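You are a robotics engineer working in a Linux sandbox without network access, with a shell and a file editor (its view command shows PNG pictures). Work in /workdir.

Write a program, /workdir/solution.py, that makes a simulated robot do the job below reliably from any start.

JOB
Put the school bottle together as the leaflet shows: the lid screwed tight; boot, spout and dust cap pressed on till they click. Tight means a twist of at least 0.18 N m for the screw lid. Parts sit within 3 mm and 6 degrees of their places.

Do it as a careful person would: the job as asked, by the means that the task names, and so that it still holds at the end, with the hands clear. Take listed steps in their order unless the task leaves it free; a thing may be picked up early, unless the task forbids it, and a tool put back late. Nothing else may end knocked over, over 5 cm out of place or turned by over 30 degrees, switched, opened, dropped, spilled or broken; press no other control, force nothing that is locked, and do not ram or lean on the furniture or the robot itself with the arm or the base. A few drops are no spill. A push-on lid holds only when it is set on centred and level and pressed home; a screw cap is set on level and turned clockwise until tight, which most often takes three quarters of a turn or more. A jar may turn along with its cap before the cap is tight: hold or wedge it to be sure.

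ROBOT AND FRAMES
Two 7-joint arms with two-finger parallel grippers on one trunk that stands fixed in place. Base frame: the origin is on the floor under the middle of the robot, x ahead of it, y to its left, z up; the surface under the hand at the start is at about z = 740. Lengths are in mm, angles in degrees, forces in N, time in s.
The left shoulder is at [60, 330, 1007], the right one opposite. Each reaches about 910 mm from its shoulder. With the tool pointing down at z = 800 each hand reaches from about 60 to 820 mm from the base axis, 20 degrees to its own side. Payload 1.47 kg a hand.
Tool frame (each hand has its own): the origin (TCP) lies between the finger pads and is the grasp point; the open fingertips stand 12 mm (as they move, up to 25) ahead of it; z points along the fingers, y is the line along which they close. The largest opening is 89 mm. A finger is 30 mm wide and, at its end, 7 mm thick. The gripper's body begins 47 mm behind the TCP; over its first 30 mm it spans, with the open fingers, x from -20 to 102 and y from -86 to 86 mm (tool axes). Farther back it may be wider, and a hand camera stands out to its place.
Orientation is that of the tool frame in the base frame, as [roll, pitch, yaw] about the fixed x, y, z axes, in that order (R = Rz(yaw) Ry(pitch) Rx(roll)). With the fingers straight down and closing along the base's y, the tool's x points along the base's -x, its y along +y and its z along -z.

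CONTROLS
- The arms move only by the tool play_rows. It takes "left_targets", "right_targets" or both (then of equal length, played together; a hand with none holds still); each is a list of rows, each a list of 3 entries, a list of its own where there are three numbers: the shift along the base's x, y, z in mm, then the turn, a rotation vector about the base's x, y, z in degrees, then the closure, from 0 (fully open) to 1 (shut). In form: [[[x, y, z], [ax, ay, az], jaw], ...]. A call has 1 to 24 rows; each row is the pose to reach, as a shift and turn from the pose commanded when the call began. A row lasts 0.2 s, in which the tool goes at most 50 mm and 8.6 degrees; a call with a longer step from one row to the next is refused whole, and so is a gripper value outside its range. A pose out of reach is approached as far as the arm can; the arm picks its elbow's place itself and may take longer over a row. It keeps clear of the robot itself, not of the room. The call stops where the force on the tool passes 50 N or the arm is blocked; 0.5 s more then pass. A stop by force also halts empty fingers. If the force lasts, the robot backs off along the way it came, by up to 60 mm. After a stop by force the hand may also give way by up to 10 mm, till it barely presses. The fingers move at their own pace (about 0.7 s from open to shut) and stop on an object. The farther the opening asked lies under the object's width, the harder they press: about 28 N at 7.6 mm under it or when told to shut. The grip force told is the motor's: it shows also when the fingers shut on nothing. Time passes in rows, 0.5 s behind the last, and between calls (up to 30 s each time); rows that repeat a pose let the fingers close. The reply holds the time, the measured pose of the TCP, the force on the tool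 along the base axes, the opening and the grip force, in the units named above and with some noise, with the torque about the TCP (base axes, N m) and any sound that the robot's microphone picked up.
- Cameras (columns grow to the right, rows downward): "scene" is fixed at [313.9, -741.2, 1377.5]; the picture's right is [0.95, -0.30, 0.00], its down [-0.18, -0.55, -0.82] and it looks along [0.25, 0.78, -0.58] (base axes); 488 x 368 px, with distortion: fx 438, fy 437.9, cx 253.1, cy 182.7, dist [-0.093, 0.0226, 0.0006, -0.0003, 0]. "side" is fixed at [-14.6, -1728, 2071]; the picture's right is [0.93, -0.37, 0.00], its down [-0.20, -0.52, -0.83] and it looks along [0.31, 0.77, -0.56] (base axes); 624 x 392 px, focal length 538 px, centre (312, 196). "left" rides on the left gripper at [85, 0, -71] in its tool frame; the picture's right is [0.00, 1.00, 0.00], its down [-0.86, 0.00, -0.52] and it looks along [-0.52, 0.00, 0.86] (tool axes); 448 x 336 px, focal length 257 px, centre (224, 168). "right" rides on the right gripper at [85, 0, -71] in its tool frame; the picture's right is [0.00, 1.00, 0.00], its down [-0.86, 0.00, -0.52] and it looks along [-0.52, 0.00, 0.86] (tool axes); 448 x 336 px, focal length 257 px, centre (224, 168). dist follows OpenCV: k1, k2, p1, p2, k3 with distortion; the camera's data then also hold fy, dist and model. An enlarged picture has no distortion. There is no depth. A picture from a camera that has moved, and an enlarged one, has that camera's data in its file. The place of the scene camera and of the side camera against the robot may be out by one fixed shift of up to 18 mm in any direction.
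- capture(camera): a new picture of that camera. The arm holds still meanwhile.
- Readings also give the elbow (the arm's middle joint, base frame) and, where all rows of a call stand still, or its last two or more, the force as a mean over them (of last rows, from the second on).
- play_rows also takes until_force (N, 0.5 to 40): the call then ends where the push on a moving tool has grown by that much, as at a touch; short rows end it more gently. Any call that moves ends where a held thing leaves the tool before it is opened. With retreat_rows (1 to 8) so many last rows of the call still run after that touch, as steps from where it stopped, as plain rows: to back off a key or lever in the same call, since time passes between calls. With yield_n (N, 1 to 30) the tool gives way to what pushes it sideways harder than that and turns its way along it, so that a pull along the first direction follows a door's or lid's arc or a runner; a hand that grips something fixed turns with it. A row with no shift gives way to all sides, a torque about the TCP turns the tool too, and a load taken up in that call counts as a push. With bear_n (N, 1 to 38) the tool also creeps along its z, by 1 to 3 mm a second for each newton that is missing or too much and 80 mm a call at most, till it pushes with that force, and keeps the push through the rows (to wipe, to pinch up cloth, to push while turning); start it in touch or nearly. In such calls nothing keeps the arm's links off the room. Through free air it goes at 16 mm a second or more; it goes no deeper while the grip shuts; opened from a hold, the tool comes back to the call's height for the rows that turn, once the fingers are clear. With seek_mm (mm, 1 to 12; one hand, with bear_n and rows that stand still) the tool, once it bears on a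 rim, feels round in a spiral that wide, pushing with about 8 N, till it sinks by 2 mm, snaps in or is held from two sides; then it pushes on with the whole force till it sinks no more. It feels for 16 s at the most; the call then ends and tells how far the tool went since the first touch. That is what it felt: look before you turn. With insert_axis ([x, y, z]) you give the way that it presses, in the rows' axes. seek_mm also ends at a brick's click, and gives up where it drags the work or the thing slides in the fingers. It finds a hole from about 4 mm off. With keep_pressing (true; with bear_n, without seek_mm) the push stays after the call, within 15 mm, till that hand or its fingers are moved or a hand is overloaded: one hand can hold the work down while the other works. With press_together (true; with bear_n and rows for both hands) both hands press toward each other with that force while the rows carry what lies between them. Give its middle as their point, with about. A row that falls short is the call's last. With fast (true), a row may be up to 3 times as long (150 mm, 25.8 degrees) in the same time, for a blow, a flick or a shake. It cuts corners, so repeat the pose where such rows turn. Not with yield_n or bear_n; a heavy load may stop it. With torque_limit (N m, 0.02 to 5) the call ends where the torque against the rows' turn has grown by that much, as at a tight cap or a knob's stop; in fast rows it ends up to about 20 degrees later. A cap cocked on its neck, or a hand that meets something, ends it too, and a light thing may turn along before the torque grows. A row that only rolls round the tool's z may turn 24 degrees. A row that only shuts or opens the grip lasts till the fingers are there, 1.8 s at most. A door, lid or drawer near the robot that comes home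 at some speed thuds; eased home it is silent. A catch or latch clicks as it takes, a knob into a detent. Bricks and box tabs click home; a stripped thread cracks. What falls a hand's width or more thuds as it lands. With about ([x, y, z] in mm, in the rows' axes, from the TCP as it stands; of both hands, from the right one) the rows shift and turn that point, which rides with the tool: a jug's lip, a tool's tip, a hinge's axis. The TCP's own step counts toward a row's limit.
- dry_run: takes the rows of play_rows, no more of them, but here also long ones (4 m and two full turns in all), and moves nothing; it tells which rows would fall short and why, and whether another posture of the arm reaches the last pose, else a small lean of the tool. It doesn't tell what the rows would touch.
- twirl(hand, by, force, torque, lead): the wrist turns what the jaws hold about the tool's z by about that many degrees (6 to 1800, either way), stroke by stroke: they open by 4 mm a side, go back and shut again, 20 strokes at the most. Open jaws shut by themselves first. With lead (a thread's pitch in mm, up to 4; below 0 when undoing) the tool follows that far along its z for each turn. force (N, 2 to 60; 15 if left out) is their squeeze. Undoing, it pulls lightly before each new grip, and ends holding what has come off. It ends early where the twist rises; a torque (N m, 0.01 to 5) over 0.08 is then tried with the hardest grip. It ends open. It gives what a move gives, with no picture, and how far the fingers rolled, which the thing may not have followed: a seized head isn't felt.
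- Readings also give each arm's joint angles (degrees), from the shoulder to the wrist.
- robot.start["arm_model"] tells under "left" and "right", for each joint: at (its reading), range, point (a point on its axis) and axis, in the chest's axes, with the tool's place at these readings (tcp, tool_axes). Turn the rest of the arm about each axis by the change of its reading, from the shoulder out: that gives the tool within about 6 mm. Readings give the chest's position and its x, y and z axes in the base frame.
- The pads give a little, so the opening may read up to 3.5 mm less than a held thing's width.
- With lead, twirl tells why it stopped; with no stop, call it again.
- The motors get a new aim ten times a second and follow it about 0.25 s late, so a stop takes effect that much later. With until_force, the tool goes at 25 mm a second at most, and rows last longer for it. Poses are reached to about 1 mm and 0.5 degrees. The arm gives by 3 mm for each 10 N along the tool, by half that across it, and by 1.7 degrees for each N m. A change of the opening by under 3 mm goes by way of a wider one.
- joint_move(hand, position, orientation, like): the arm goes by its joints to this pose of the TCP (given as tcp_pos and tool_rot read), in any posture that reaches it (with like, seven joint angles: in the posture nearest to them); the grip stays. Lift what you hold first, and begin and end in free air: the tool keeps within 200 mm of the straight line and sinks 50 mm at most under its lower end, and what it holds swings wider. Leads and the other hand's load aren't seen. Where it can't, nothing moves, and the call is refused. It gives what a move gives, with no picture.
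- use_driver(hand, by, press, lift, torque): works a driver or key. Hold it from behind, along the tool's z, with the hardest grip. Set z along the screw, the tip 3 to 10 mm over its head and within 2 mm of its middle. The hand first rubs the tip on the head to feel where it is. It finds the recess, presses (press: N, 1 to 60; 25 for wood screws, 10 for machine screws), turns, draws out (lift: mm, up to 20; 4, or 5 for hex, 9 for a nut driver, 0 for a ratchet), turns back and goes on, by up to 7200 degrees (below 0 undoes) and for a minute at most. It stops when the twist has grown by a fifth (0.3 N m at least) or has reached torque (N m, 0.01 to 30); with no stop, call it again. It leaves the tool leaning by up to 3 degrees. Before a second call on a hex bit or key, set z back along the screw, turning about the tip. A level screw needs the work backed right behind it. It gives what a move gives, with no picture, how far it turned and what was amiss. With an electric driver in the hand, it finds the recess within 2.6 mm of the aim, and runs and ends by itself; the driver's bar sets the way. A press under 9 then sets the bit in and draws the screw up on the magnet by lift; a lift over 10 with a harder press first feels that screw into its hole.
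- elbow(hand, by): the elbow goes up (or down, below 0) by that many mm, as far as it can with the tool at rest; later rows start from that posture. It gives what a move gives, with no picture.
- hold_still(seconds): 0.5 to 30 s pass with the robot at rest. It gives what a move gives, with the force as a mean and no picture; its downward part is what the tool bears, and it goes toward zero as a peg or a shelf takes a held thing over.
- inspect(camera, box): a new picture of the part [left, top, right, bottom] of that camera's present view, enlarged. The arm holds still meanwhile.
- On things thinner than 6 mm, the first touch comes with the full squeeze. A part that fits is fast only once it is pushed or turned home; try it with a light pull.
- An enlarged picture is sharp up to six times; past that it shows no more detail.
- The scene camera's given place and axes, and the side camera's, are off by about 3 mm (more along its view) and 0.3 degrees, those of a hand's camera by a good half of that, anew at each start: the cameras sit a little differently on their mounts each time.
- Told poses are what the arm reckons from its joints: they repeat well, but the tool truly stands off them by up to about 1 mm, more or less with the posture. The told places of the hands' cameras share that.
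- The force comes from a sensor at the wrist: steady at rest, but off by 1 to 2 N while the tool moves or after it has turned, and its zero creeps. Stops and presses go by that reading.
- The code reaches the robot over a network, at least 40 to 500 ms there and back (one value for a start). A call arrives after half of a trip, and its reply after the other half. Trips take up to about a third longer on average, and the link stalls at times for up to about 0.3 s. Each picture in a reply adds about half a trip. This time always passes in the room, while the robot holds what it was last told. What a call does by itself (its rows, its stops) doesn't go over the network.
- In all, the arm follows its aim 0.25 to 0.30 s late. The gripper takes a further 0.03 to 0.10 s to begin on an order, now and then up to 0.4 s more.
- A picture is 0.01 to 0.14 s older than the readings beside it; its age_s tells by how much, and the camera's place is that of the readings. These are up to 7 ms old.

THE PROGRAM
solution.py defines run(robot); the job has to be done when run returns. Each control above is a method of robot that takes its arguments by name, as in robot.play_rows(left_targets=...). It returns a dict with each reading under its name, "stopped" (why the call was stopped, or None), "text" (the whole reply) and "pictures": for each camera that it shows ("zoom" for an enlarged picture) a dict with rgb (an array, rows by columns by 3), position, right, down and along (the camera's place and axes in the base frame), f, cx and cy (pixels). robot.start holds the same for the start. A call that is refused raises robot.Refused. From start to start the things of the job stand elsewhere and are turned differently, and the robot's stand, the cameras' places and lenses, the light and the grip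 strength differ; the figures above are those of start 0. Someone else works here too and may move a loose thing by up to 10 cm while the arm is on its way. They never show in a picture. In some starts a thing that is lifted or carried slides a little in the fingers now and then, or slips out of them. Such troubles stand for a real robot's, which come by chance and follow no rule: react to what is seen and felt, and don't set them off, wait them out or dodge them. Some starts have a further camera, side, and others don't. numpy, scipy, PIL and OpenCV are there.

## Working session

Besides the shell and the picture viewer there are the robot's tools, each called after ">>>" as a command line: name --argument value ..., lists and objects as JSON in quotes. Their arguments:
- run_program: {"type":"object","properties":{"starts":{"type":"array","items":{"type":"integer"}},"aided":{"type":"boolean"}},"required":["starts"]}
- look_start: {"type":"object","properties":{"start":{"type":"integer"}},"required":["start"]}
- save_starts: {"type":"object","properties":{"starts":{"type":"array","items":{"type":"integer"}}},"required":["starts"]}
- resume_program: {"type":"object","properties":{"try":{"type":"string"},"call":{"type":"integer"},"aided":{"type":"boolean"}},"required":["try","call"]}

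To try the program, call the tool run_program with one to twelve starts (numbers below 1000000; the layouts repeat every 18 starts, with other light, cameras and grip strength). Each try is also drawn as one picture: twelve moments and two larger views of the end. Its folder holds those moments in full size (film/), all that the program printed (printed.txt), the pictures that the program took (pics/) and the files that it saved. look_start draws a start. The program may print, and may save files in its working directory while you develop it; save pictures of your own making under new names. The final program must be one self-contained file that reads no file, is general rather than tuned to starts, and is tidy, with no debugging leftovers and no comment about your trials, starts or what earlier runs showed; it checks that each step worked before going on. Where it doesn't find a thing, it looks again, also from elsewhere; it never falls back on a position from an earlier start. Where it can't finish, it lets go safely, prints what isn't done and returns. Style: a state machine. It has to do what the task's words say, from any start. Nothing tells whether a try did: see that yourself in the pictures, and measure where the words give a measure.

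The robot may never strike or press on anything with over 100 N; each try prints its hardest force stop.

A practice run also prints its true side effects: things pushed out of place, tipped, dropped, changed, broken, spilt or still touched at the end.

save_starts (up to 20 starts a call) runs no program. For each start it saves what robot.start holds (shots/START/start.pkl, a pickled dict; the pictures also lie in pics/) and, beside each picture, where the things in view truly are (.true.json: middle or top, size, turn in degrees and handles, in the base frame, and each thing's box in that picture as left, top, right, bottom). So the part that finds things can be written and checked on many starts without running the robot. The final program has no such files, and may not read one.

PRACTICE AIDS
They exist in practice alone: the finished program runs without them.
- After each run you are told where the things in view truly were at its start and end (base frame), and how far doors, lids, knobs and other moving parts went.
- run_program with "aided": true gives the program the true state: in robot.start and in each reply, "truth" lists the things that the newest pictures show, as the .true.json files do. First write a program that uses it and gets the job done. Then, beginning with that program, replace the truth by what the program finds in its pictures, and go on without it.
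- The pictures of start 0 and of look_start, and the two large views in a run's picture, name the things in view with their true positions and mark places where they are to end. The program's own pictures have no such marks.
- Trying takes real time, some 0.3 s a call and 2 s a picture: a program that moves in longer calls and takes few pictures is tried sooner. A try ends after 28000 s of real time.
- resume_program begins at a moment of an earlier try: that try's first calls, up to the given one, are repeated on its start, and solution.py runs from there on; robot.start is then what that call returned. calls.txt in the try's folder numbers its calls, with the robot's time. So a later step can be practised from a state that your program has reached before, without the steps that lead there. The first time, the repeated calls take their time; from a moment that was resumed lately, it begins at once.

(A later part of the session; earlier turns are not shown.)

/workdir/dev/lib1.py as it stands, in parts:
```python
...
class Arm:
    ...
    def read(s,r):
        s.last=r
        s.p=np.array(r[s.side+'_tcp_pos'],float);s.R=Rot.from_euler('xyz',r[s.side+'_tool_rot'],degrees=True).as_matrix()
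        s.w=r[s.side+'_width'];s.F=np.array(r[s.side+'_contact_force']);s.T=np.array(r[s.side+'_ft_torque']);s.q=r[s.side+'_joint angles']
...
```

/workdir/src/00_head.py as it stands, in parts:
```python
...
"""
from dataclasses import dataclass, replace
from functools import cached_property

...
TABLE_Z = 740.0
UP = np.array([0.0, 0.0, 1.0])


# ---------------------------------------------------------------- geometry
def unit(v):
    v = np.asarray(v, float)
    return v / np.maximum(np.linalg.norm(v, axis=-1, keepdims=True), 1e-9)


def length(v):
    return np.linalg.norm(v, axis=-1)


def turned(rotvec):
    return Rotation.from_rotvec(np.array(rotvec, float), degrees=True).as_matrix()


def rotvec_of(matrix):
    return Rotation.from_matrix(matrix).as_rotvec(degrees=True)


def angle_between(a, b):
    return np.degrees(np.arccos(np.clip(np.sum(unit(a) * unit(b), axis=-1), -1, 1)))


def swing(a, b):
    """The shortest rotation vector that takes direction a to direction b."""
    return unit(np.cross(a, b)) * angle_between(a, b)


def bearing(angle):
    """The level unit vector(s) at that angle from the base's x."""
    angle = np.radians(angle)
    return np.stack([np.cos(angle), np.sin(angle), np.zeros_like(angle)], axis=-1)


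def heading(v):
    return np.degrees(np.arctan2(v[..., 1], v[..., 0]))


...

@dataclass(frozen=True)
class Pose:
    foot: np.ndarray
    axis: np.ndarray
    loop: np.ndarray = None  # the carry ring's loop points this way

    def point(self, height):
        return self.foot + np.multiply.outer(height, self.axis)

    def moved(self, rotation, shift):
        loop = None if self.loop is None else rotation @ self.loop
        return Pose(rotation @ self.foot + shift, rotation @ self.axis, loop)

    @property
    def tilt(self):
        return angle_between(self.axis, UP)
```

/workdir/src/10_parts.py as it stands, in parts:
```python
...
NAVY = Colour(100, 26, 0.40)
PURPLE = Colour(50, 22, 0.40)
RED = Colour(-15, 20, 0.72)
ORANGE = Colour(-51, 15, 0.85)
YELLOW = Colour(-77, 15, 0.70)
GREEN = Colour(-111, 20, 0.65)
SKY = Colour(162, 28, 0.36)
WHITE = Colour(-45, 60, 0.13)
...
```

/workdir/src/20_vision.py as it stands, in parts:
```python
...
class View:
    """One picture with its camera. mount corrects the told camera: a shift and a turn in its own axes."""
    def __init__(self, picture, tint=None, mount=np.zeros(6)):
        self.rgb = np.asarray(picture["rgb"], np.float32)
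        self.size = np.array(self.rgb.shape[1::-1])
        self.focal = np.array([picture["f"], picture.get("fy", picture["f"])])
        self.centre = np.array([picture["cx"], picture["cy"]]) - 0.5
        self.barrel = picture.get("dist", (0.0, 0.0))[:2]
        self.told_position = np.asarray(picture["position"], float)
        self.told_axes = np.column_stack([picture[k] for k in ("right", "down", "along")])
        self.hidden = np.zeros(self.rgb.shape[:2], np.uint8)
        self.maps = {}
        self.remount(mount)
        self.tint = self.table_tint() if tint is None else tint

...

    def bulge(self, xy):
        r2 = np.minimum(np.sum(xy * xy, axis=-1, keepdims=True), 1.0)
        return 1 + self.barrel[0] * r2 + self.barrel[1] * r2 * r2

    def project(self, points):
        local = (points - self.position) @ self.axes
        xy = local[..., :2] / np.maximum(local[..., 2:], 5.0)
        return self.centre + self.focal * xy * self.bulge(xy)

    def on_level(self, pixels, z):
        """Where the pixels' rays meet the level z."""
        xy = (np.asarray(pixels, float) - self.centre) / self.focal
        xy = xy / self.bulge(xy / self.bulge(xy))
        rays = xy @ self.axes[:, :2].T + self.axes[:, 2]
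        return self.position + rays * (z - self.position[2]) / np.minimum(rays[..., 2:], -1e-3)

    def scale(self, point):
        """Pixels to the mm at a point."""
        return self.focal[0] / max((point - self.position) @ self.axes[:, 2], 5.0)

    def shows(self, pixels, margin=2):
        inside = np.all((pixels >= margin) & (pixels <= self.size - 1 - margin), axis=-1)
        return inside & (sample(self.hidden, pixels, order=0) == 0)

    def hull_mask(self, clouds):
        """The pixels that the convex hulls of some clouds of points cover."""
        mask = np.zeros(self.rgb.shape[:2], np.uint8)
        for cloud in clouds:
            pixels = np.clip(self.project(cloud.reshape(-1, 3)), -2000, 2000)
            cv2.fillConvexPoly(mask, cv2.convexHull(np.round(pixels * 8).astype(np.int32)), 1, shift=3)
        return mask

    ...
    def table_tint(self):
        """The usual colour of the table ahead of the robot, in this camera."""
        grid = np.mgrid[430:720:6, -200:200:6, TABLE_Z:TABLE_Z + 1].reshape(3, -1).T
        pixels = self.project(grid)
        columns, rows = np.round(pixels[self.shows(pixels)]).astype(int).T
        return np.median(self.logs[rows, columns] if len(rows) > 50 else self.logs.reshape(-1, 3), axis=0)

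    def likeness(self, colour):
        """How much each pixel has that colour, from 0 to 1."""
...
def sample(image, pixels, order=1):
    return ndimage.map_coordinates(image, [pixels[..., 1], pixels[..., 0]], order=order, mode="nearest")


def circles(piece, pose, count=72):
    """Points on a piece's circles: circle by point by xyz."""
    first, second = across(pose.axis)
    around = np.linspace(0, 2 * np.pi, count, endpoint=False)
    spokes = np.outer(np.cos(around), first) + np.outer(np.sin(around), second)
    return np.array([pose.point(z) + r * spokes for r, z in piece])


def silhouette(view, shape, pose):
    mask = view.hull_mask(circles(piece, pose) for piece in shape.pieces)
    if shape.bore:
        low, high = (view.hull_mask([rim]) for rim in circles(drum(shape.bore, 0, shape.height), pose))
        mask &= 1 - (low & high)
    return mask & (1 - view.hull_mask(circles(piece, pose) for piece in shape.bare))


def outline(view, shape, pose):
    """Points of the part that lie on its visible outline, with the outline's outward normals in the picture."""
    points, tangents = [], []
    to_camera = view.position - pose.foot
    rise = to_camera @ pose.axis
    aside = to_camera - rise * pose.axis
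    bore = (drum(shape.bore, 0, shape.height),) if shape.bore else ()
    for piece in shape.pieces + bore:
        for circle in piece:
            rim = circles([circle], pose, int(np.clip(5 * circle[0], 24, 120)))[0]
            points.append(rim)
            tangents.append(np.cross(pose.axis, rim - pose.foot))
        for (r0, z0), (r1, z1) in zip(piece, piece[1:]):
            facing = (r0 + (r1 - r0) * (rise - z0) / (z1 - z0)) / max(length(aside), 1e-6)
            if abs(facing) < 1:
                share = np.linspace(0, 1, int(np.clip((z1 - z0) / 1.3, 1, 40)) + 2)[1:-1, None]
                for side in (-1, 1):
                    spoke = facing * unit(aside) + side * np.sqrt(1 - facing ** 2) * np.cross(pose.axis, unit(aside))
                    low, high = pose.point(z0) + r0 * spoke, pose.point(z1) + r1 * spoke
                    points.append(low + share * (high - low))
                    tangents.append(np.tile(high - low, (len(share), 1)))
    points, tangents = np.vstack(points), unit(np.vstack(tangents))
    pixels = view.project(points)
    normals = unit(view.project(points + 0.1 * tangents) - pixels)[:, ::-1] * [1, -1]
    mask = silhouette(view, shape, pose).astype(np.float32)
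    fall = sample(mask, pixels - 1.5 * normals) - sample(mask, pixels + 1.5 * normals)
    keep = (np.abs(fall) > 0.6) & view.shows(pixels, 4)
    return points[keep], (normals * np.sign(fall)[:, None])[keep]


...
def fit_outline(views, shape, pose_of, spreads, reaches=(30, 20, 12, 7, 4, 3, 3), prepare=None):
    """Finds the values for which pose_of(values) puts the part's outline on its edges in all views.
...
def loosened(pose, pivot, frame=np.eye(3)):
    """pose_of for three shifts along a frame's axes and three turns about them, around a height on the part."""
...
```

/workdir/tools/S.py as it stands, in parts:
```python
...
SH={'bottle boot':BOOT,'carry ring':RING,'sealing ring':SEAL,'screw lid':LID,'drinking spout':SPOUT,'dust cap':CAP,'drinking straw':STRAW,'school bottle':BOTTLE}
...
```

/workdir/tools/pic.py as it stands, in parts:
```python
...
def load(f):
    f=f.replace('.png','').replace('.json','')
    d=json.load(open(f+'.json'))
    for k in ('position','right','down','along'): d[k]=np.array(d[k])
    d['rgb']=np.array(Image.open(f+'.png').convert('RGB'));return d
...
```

View /workdir/view/a.png

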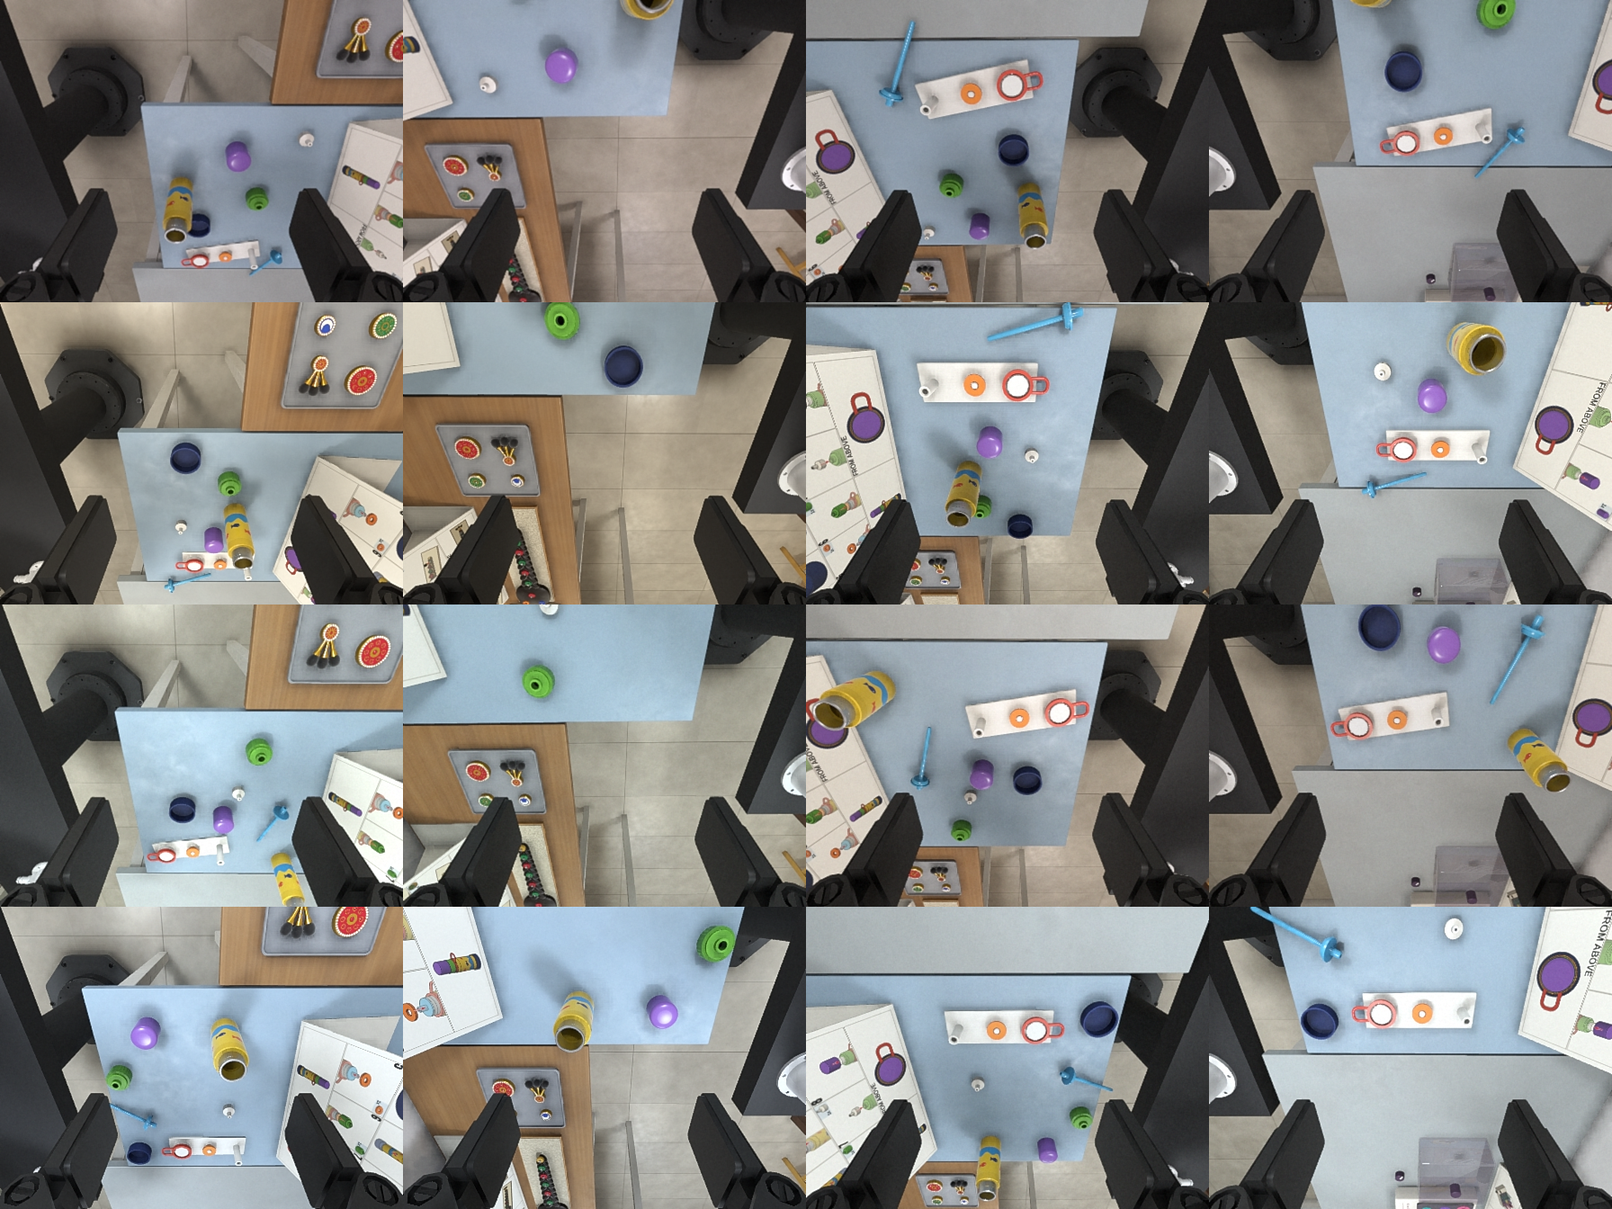

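```bash
cd /workdir && cp -r src dev/src_v0 && python3 - <<'EOF'
import re
p='src/00_head.py';s=open(p).read()
s=s.replace("from dataclasses import dataclass, replace\n","import itertools\nfrom dataclasses import dataclass, replace\nfrom enum import Enum, auto\n")
s=s.replace('UP = np.array([0.0, 0.0, 1.0])\n','UP = np.array([0.0, 0.0, 1.0])\nTOOL_DOWN = np.diag([1.0, -1.0, -1.0])\n')
s=s.replace('''def turned(rotvec):''','''def dot(a, b):
    return np.sum(a * b, axis=-1)


def rejected(v, direction):
    """The part of v that is at right angles to a unit direction."""
    return v - dot(v, direction)[..., None] * direction


def turned(rotvec):''')
s=s.replace("np.sum(unit(a) * unit(b), axis=-1)","dot(unit(a), unit(b))")
s=s.replace('''    @property
    def tilt(self):''','''    def shifted(self, shift):
        return replace(self, foot=self.foot + shift)

    @property
    def tilt(self):''')
open(p,'w').write(s)

p='src/10_parts.py';s=open(p).read()
s=s[:s.index('@dataclass(frozen=True)\nclass Shape')]+'''@dataclass(frozen=True)
class Shape:
    """Convex pieces on one axis, each a list of (radius, height) circles."""
    name: str
    colour: Colour
    pieces: tuple
    bare: tuple = ()  # pieces of another colour
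    bore: float = 0.0  # radius of a hole that one sees through
    rests: tuple = ((0, 0),)  # how it may be found: the tilt of its axis, and how far above the table

    @cached_property
    def profile(self):
        return np.vstack(self.pieces + self.bare)

    @property
    def radius(self):
        return self.profile[:, 0].max()

    @property
    def height(self):
        return self.profile[:, 1].max()

    @property
    def middle(self):
        return (self.profile[:, 1].min() + self.height) / 2

    @property
    def span(self):
        """Radius of a ball round its middle that holds it."""
        return length(self.profile - [0, self.middle]).max()

    def lowest(self, pose):
        return np.min(pose.point(self.profile[:, 1])[:, 2] - self.profile[:, 0] * length(pose.axis[:2]))

    def resting(self, spot, axis, raised=0.0):
        """Its pose with the middle over a spot, on the table or that far above it."""
        pose = Pose(spot - self.middle * axis, axis)
        return pose.shifted(UP * (TABLE_Z + raised - self.lowest(pose)))


def drum(radius, low, high):
    return (radius, low), (radius, high)


ON_PEG = 17.4  # the drying stand holds the two rings this far above the table

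BOOT = Shape("boot", NAVY, (((31.5, 0), (32.1, 0.8), (32.1, 25.7)),))
BOTTLE = Shape("bottle", YELLOW, (((26.4, 0), (28, 2), (28, 120.6), (26.8, 121.6)),),
               bare=(drum(20, 121.6, 145.5),), rests=((0, 0), (90, 0)))
RING = Shape("carry ring", RED, (drum(26.95, 0, 8.1),), bore=21.5, rests=((0, ON_PEG), (0, 0)))
STRAW = Shape("straw", SKY, (drum(4, 0, 122), ((14.4, 122), (16.8, 125), (16.8, 129)), drum(20.15, 129, 132.1),
                             ((5.9, 132.1), (5.9, 148.7), (4.6, 150.1))), rests=((83, 0),))
SEAL = Shape("sealing ring", ORANGE, (drum(19, 0, 4.5),), bore=7.0, rests=((0, ON_PEG), (0, 0)))
LID = Shape("lid", GREEN, (drum(25.95, 0, 25), drum(20.5, 25, 31), ((10, 31), (10, 40), (9, 41))),
            rests=((0, 0), (90, 0)))
SPOUT = Shape("spout", WHITE, (drum(14.2, 0, 13), ((14.1, 13), (5.5, 18)), ((5.5, 18), (5, 30), (4, 31.1))),
              rests=((0, 0), (90, 0)))
CAP = Shape("dust cap", PURPLE, (((25, 0), (24.9, 42.5), (24, 44.4), (20.2, 47.6)),), rests=((0, 0), (90, 0)))

MOUTH = Shape("bottle's mouth", YELLOW, (((17.4, 145.3),),))
FLANGE = Shape("straw's flange", SKY, STRAW.pieces[2:])


'''
open(p,'w').write(s)

p='src/20_vision.py';s=open(p).read()
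s=s.replace('''        self.focal = np.array([picture["f"], picture.get("fy", picture["f"])])
''','''        self.focal = picture["f"]
''').replace('''        self.barrel = picture.get("dist", (0.0, 0.0))[:2]
''','')
s=s.replace('''    def bulge(self, xy):
        r2 = np.minimum(np.sum(xy * xy, axis=-1, keepdims=True), 1.0)
        return 1 + self.barrel[0] * r2 + self.barrel[1] * r2 * r2

''','').replace('''        xy = local[..., :2] / np.maximum(local[..., 2:], 5.0)
        return self.centre + self.focal * xy * self.bulge(xy)
''','''        return self.centre + self.focal * local[..., :2] / np.maximum(local[..., 2:], 5.0)
''').replace('''        xy = xy / self.bulge(xy / self.bulge(xy))
''','').replace("self.focal[0]","self.focal")
s=s.replace('''    bore = (drum(shape.bore, 0, shape.height),) if shape.bore else ()
    for piece in shape.pieces + bore:''','''    for piece in shape.pieces:''')
s=s.replace("np.mgrid[430:720:6, -200:200:6,","np.mgrid[430:720:6, -200:150:6,")
s+='''def refit(views, shape, pose, doubt=8.0):
    """Fits a part that rests on something level: free to shift, and to turn if it lies on its side."""
    spreads = (doubt, doubt, 0.3, 0.05, 0.05, 0.05) if pose.tilt < 2 else (doubt, doubt, 3, 5, 5, 10)
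    fit = fit_outline(views, shape, loosened(pose, shape.middle), spreads)
    if shape is RING:
        fit.pose = replace(fit.pose, loop=loop_direction(views[-1], fit.pose))
    return fit


def loop_direction(view, pose):
    """Which way the carry ring's loop points; the old direction stays where none shows."""
    around = circles([(radius, RING.middle) for radius in range(33, 56)], pose, 180)
    pixels = view.project(around)
    weights = (sample(view.likeness(RED), pixels) > 0.5) & view.shows(pixels)
    if weights.sum() < 60 and pose.loop is not None:
        return pose.loop
    strongest = np.argmax(ndimage.gaussian_filter1d(weights.sum(axis=0).astype(float), 12, mode="wrap"))
    return unit(around[0, strongest] - pose.point(RING.middle))


def guesses(view, shape, allowed):
    """Rough poses that would explain the patches of the part's colour: a list for each patch, the best first."""
    like = view.likeness(shape.colour) * (1 - view.hidden)
    gap = 13 if shape is BOTTLE else 1  # the bottle's print cuts its colour in two
    patches = cv2.morphologyEx((like > 0.5).astype(np.uint8), cv2.MORPH_CLOSE, np.ones((gap, gap), np.uint8))
    count, labels, stats, centres = cv2.connectedComponentsWithStats(patches)
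    found = []
    for label in range(1, count):
        spot = view.on_level(centres[label], TABLE_Z + min(shape.middle, 40))
        size = stats[label, 2:4].max() / view.scale(spot)
        if stats[label, 4] < 20 or not 0.7 * shape.span < size < 4 * shape.span or not allowed(spot):
            continue
        patch, scored = (labels == label).astype(np.float32), []
        for tilt, raised in shape.rests:
            axes = turned(tilt * bearing(np.arange(0, 360, 10 if tilt else 360))) @ UP
            scored.append(max((overlap(view, shape, patch, centres[label], axis, raised) for axis in axes),
                              key=lambda pair: pair[0]))
        best = max(score for score, _ in scored)
        if best > 0.35:
            found.append((best, [pose for score, pose in scored if score > best - 0.2]))
    return [poses for _, poses in sorted(found, key=lambda pair: -pair[0])]


def overlap(view, shape, patch, centre, axis, raised):
    """Slides the part, resting with that axis, onto a patch; gives the share of overlap and the pose."""
    level = shape.resting(np.zeros(3), axis, raised).point(shape.middle)[2]
    mask = silhouette(view, shape, shape.resting(view.on_level(centre, level), axis, raised))
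    left, top, width, height = cv2.boundingRect(mask)
    slide = 25
    window = np.pad(patch, slide)[top:top + height + 2 * slide, left:left + width + 2 * slide]
    stencil = mask[top:top + max(height, 1), left:left + max(width, 1)].astype(np.float32)
    _, common, _, corner = cv2.minMaxLoc(cv2.GaussianBlur(cv2.matchTemplate(window, stencil, cv2.TM_CCORR), (3, 3), 0.5))
    pose = shape.resting(view.on_level(centre + corner - slide, level), axis, raised)
    return common / (stencil.sum() + patch.sum() - common), pose


'''
open(p,'w').write(s)
EOF
cat > src/30_hand.py <<'EOF'
# ---------------------------------------------------------------- the hand and the arm's reach

FULL_OPENING = 88.8
UPPER_ARM, FOREARM, FOREARM_KINK = 297.7, 351.2, 12.75
WRIST_OFFSET, WRIST_TO_TCP = 76.0, 247.0
CAMERA_PLACE = np.array([85.0, 0.0, -71.0])
CAMERA_AXES = np.array([[0.0, -0.8555, -0.5178], [1.0, 0.0, 0.0], [0.0, -0.5178, 0.8555]])
CAMERA_FOCAL, CAMERA_SIZE = 257.0, np.array([448, 336])


def fingertip(opening):
    """How far the fingertips stand ahead of the TCP; they swing on links as they close."""
    return 12.3 + 55 * (np.cos(np.arcsin(opening / 110 - 0.155)) - 0.76)


def hand_boxes(opening):
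    """Boxes in the tool frame that hold the hand, the two fingertips first: box by axis by (low, high)."""
    half, tip = opening / 2, fingertip(opening)
    finger = [((-15, 15), (half, half + 8), (tip - 18, tip)),
              ((-16, 16), (half, half + 14), (tip - 42, tip - 18)),
              ((-16, 16), (half - 4, half + 26), (tip - 58, tip - 42)),
              ((-18, 18), (0, half + 43), (-90, tip - 58))]
    fingers = [box for x, y, z in finger for box in ((x, y, z), (x, (-y[1], -y[0]), z))]
    body = [((-25, 25), (-56, 56), (-90, -47)), ((-39, 39), (-56, 56), (-150, -90)),
            ((-63, -30), (-23, 23), (-137, -85)), ((-48, 48), (-48, 48), (-295, -150))]
    camera = [((68, 113), (-16, 16), (-103, -62)), ((30, 90), (-7, 7), (-150, -85))]
    return np.array(fingers + body + camera, float)


def corners(boxes):
    return np.array([list(itertools.product(*box)) for box in boxes])


@dataclass(frozen=True)
class Tool:
    """A pose of a tool frame, or a whole array of them."""
    position: np.ndarray
    rotation: np.ndarray

    def __getitem__(self, index):
        return Tool(self.position[index], self.rotation[index])

    @property
    def x(self):
        return self.rotation[..., 0]

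    @property
    def z(self):
        return self.rotation[..., 2]

    def shifted(self, shift):
        return Tool(self.position + shift, self.rotation)

    def outward(self, points):
        """Points of the tool frame in the base frame."""
        return points @ np.swapaxes(self.rotation, -1, -2) + self.position[..., None, :]

    def inward(self, points):
        return (points - self.position[..., None, :]) @ self.rotation

    def carried(self, pose):
        """A part's pose in the base frame, from its pose in the tool frame."""
        return pose.moved(self.rotation, self.position)

    def relative(self, pose):
        return pose.moved(self.rotation.T, -self.rotation.T @ self.position)


def posture(shoulder, tool):
    """The arm with its elbow up: the reach it has to spare, the wrist's bend and the last joint's twist."""
    forearm = unit(tool.position - WRIST_TO_TCP * tool.z - shoulder)
    for _ in range(6):
        offset = unit(rejected(forearm, tool.z))
        wrist = tool.position - WRIST_TO_TCP * tool.z - WRIST_OFFSET * offset - shoulder
        far = length(wrist)
        at_wrist = np.arccos(np.clip((FOREARM ** 2 + far ** 2 - UPPER_ARM ** 2) / (2 * FOREARM * far), -1, 1))
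        slope = np.arcsin(wrist[..., 2] / far) - at_wrist - np.radians(FOREARM_KINK)
        forearm = bearing(heading(wrist)) * np.cos(slope)[..., None] + UP * np.sin(slope)[..., None]
    twist = np.degrees(np.arctan2(dot(np.cross(tool.x, offset), tool.z), dot(tool.x, offset)))
    return UPPER_ARM + FOREARM - far, angle_between(forearm, tool.z), twist


def shortfall(value, easy, least):
    """A cost: nothing from easy upward, 4 at the least that will do, and prohibitive below that."""
    return 4 * (np.maximum(easy - value, 0) / (easy - least)) ** 2 + IMPOSSIBLE * (value < least)


IMPOSSIBLE = 1000.0


def strain(shoulder, tool):
    spare, bend, twist = posture(shoulder, tool)
    return shortfall(spare, 40, 8) + shortfall(bend, 45, 22) + shortfall(-np.abs(twist), -135, -166)


def path_between(start, end, extra_turns=0, stride=45.0):
    """Poses at even steps: the tool's z swings the short way while the tool rolls about it."""
    sway = swing(start.z, end.z)
    roll = rotvec_of((turned(sway) @ start.rotation).T @ end.rotation)[2] + 360 * extra_turns
    count = int(max(length(end.position - start.position) / stride, np.hypot(length(sway), roll) / 8)) + 1
    share = np.arange(1, count + 1)[:, None] / count
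    return Tool(start.position + share * (end.position - start.position),
                turned(share * sway) @ start.rotation @ turned(share * roll * UP))


EOF
cat > tools/t4.py <<'EOF'
from S import *
import glob
def mk(d,tint=None):
    v=View(d[3],tint);t=Tool(d[4],d[5])
    v.hidden=v.hull_mask(t.outward(c) for c in corners(hand_boxes(d[6])[:6]+[-3,3]));return v
tot=0;t0=time.time()
for f in sorted(glob.glob('/workdir/runs/013*/survey.pkl')):
    T,D=pickle.load(open(f,'rb'))
    for d in D:
        if d[0]!='wide' or d[2]:continue
        v=mk(d);line=f[-13:-11]+' '+d[1][0]
        for n,sh in SH.items():
            c=np.array(T[n]['centre'])
            if sh is RING:c=c-14*bearing(T[n]['yaw'])
            G=guesses(v,sh,lambda p:250<p[0]<830 and abs(p[1])<450)
            e=[min(length(p.point(sh.middle)-c) for p in g) for g in G]
            k=int(np.argmin(e)) if e else -1
            line+=f' | {sh.name[-5:]} '+(f'{k}/{len(G)} {e[k]:4.1f}' if e and e[k]<20 else f'-/{len(G)}     ')
        print(line)
print(time.time()-t0)
EOF
cd tools && python3 t4.py
```

```text
36 l | boot 0/1  1.7 |  ring 0/1  3.6 |  ring 0/1  0.9 | lid 0/1  1.3 | spout 0/3  3.0 | t cap 0/1  1.9 | straw 0/1  3.0 | ottle 0/1  4.9
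36 r | boot 0/1  1.2 |  ring 0/1  0.6 |  ring 0/1  1.1 | lid 0/1  1.4 | spout -/1      | t cap 0/1  1.1 | straw 0/1  1.8 | ottle 0/1  9.2
37 l | boot -/0      |  ring 0/1  1.8 |  ring 0/1  2.5 | lid 0/1  1.4 | spout 0/2  1.2 | t cap 0/1  0.3 | straw 0/1  2.2 | ottle 0/1 19.2
37 r | boot 0/1  3.4 |  ring 0/1  2.8 |  ring 0/2  2.9 | lid 0/1  2.4 | spout 1/2  5.5 | t cap 0/1  1.9 | straw 0/1  4.2 | ottle 0/1  7.9
38 l | boot 0/1  3.8 |  ring -/0      |  ring 0/2  7.4 | lid 0/1  2.9 | spout 0/4  4.8 | t cap 0/1  4.6 | straw 0/1  5.8 | ottle 0/1 10.9
38 r | boot 0/1  0.8 |  ring 0/1  1.3 |  ring 0/1  1.3 | lid 0/1  2.2 | spout -/2      | t cap 0/2  0.9 | straw 0/1  4.1 | ottle 0/1  3.4
39 l | boot 0/1  3.7 |  ring 0/1  9.6 |  ring 0/1  5.9 | lid 0/1  3.1 | spout 0/4  7.0 | t cap 0/1  1.6 | straw 0/1  7.3 | ottle 0/1  9.3
39 r | boot 0/1  5.9 |  ring 0/1  4.1 |  ring 0/1  2.8 | lid 0/1  8.4 | spout 0/4  6.8 | t cap 0/2  3.8 | straw 0/1  3.1 | ottle 0/1  6.5
40 l | boot 0/1  1.7 |  ring 0/1  3.5 |  ring 0/1  2.0 | lid 0/1  2.3 | spout 0/2  2.6 | t cap 0/1  2.3 | straw 0/1  5.0 | ottle 0/1  9.0
40 r | boot 0/1  2.2 |  ring 0/1  1.9 |  ring 0/1  1.7 | lid 0/1  4.1 | spout 0/4  3.6 | t cap 0/1  2.8 | straw 0/1  2.7 | ottle 0/1  6.0
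41 l | boot 0/1  4.3 |  ring 0/1  4.2 |  ring 0/1  2.7 | lid 0/1  3.0 | spout 0/3  1.9 | t cap 0/1  1.1 | straw 0/1  6.0 | ottle 0/1 13.4
41 r | boot 0/1  1.2 |  ring 0/1  2.0 |  ring 0/2  0.6 | lid 0/1  1.4 | spout 0/3  2.1 | t cap 0/2  1.5 | straw 0/1  5.5 | ottle 0/1  7.4
42 l | boot 0/1  4.4 |  ring 0/1  9.2 |  ring 0/1  8.0 | lid 0/1  5.3 | spout 0/3  5.4 | t cap 0/1  1.6 | straw 0/1  5.7 | ottle 0/1 12.8
42 r | boot 0/1  3.9 |  ring 0/1  4.1 |  ring 0/2  3.5 | lid 0/1  4.1 | spout 0/4  4.6 | t cap 0/1  2.1 | straw -/0      | ottle 0/1 12.3
43 l | boot 0/1  1.1 |  ring 0/1  1.8 |  ring 0/1  1.5 | lid 0/1  2.8 | spout 0/2  1.0 | t cap 0/1  0.8 | straw 0/1  2.4 | ottle -/1     
43 r | boot 0/1  2.4 |  ring 0/1  1.5 |  ring 0/1  2.8 | lid 0/1  3.0 | spout 0/3  1.0 | t cap 0/2  4.7 | straw 0/1  4.2 | ottle 0/1  8.1
44 l | boot 0/1  0.3 |  ring -/0      |  ring 0/1  5.3 | lid 0/1  0.5 | spout 0/1  3.5 | t cap 0/1  2.6 | straw 0/1 15.7 | ottle 0/1  5.3
44 r | boot -/0      |  ring 0/1  2.1 |  ring 0/2  2.3 | lid 0/1  1.0 | spout 0/3  0.7 | t cap 0/2  1.5 | straw 0/1 11.5 | ottle 0/1  5.3
45 l | boot 0/1  1.8 |  ring -/0      |  ring 0/1  4.7 | lid 0/1  2.3 | spout 0/3  1.5 | t cap 0/1  1.1 | straw 0/1  3.9 | ottle 0/1  4.4
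45 r | boot 0/1  2.4 |  ring 0/1  2.3 |  ring 0/1  1.9 | lid 0/1  4.6 | spout -/1      | t cap 0/2  4.7 | straw 0/1  2.1 | ottle 0/1 13.9
46 l | boot 0/1  2.6 |  ring 0/1  2.3 |  ring 0/1  2.6 | lid 0/1  1.9 | spout 0/3  2.9 | t cap 0/1  3.2 | straw 0/1  7.5 | ottle 0/1  7.7
46 r | boot 0/1  5.2 |  ring 0/1  6.4 |  ring 0/1  4.9 | lid 0/1  4.9 | spout 0/2  7.7 | t cap 0/1  1.1 | straw 0/1  4.6 | ottle 0/1  8.1
47 l | boot 0/1  3.4 |  ring 0/1  5.2 |  ring 0/1  5.6 | lid 0/1  4.9 | spout 0/2  2.5 | t cap 0/1  3.4 | straw 0/1  3.7 | ottle 0/1  5.2
47 r | boot 0/1  0.5 |  ring 0/1  0.8 |  ring 0/1  1.9 | lid 0/1  2.7 | spout 0/4  1.1 | t cap 0/1  2.1 | straw 0/1  1.3 | ottle 0/1  7.1
14.383115291595459
```

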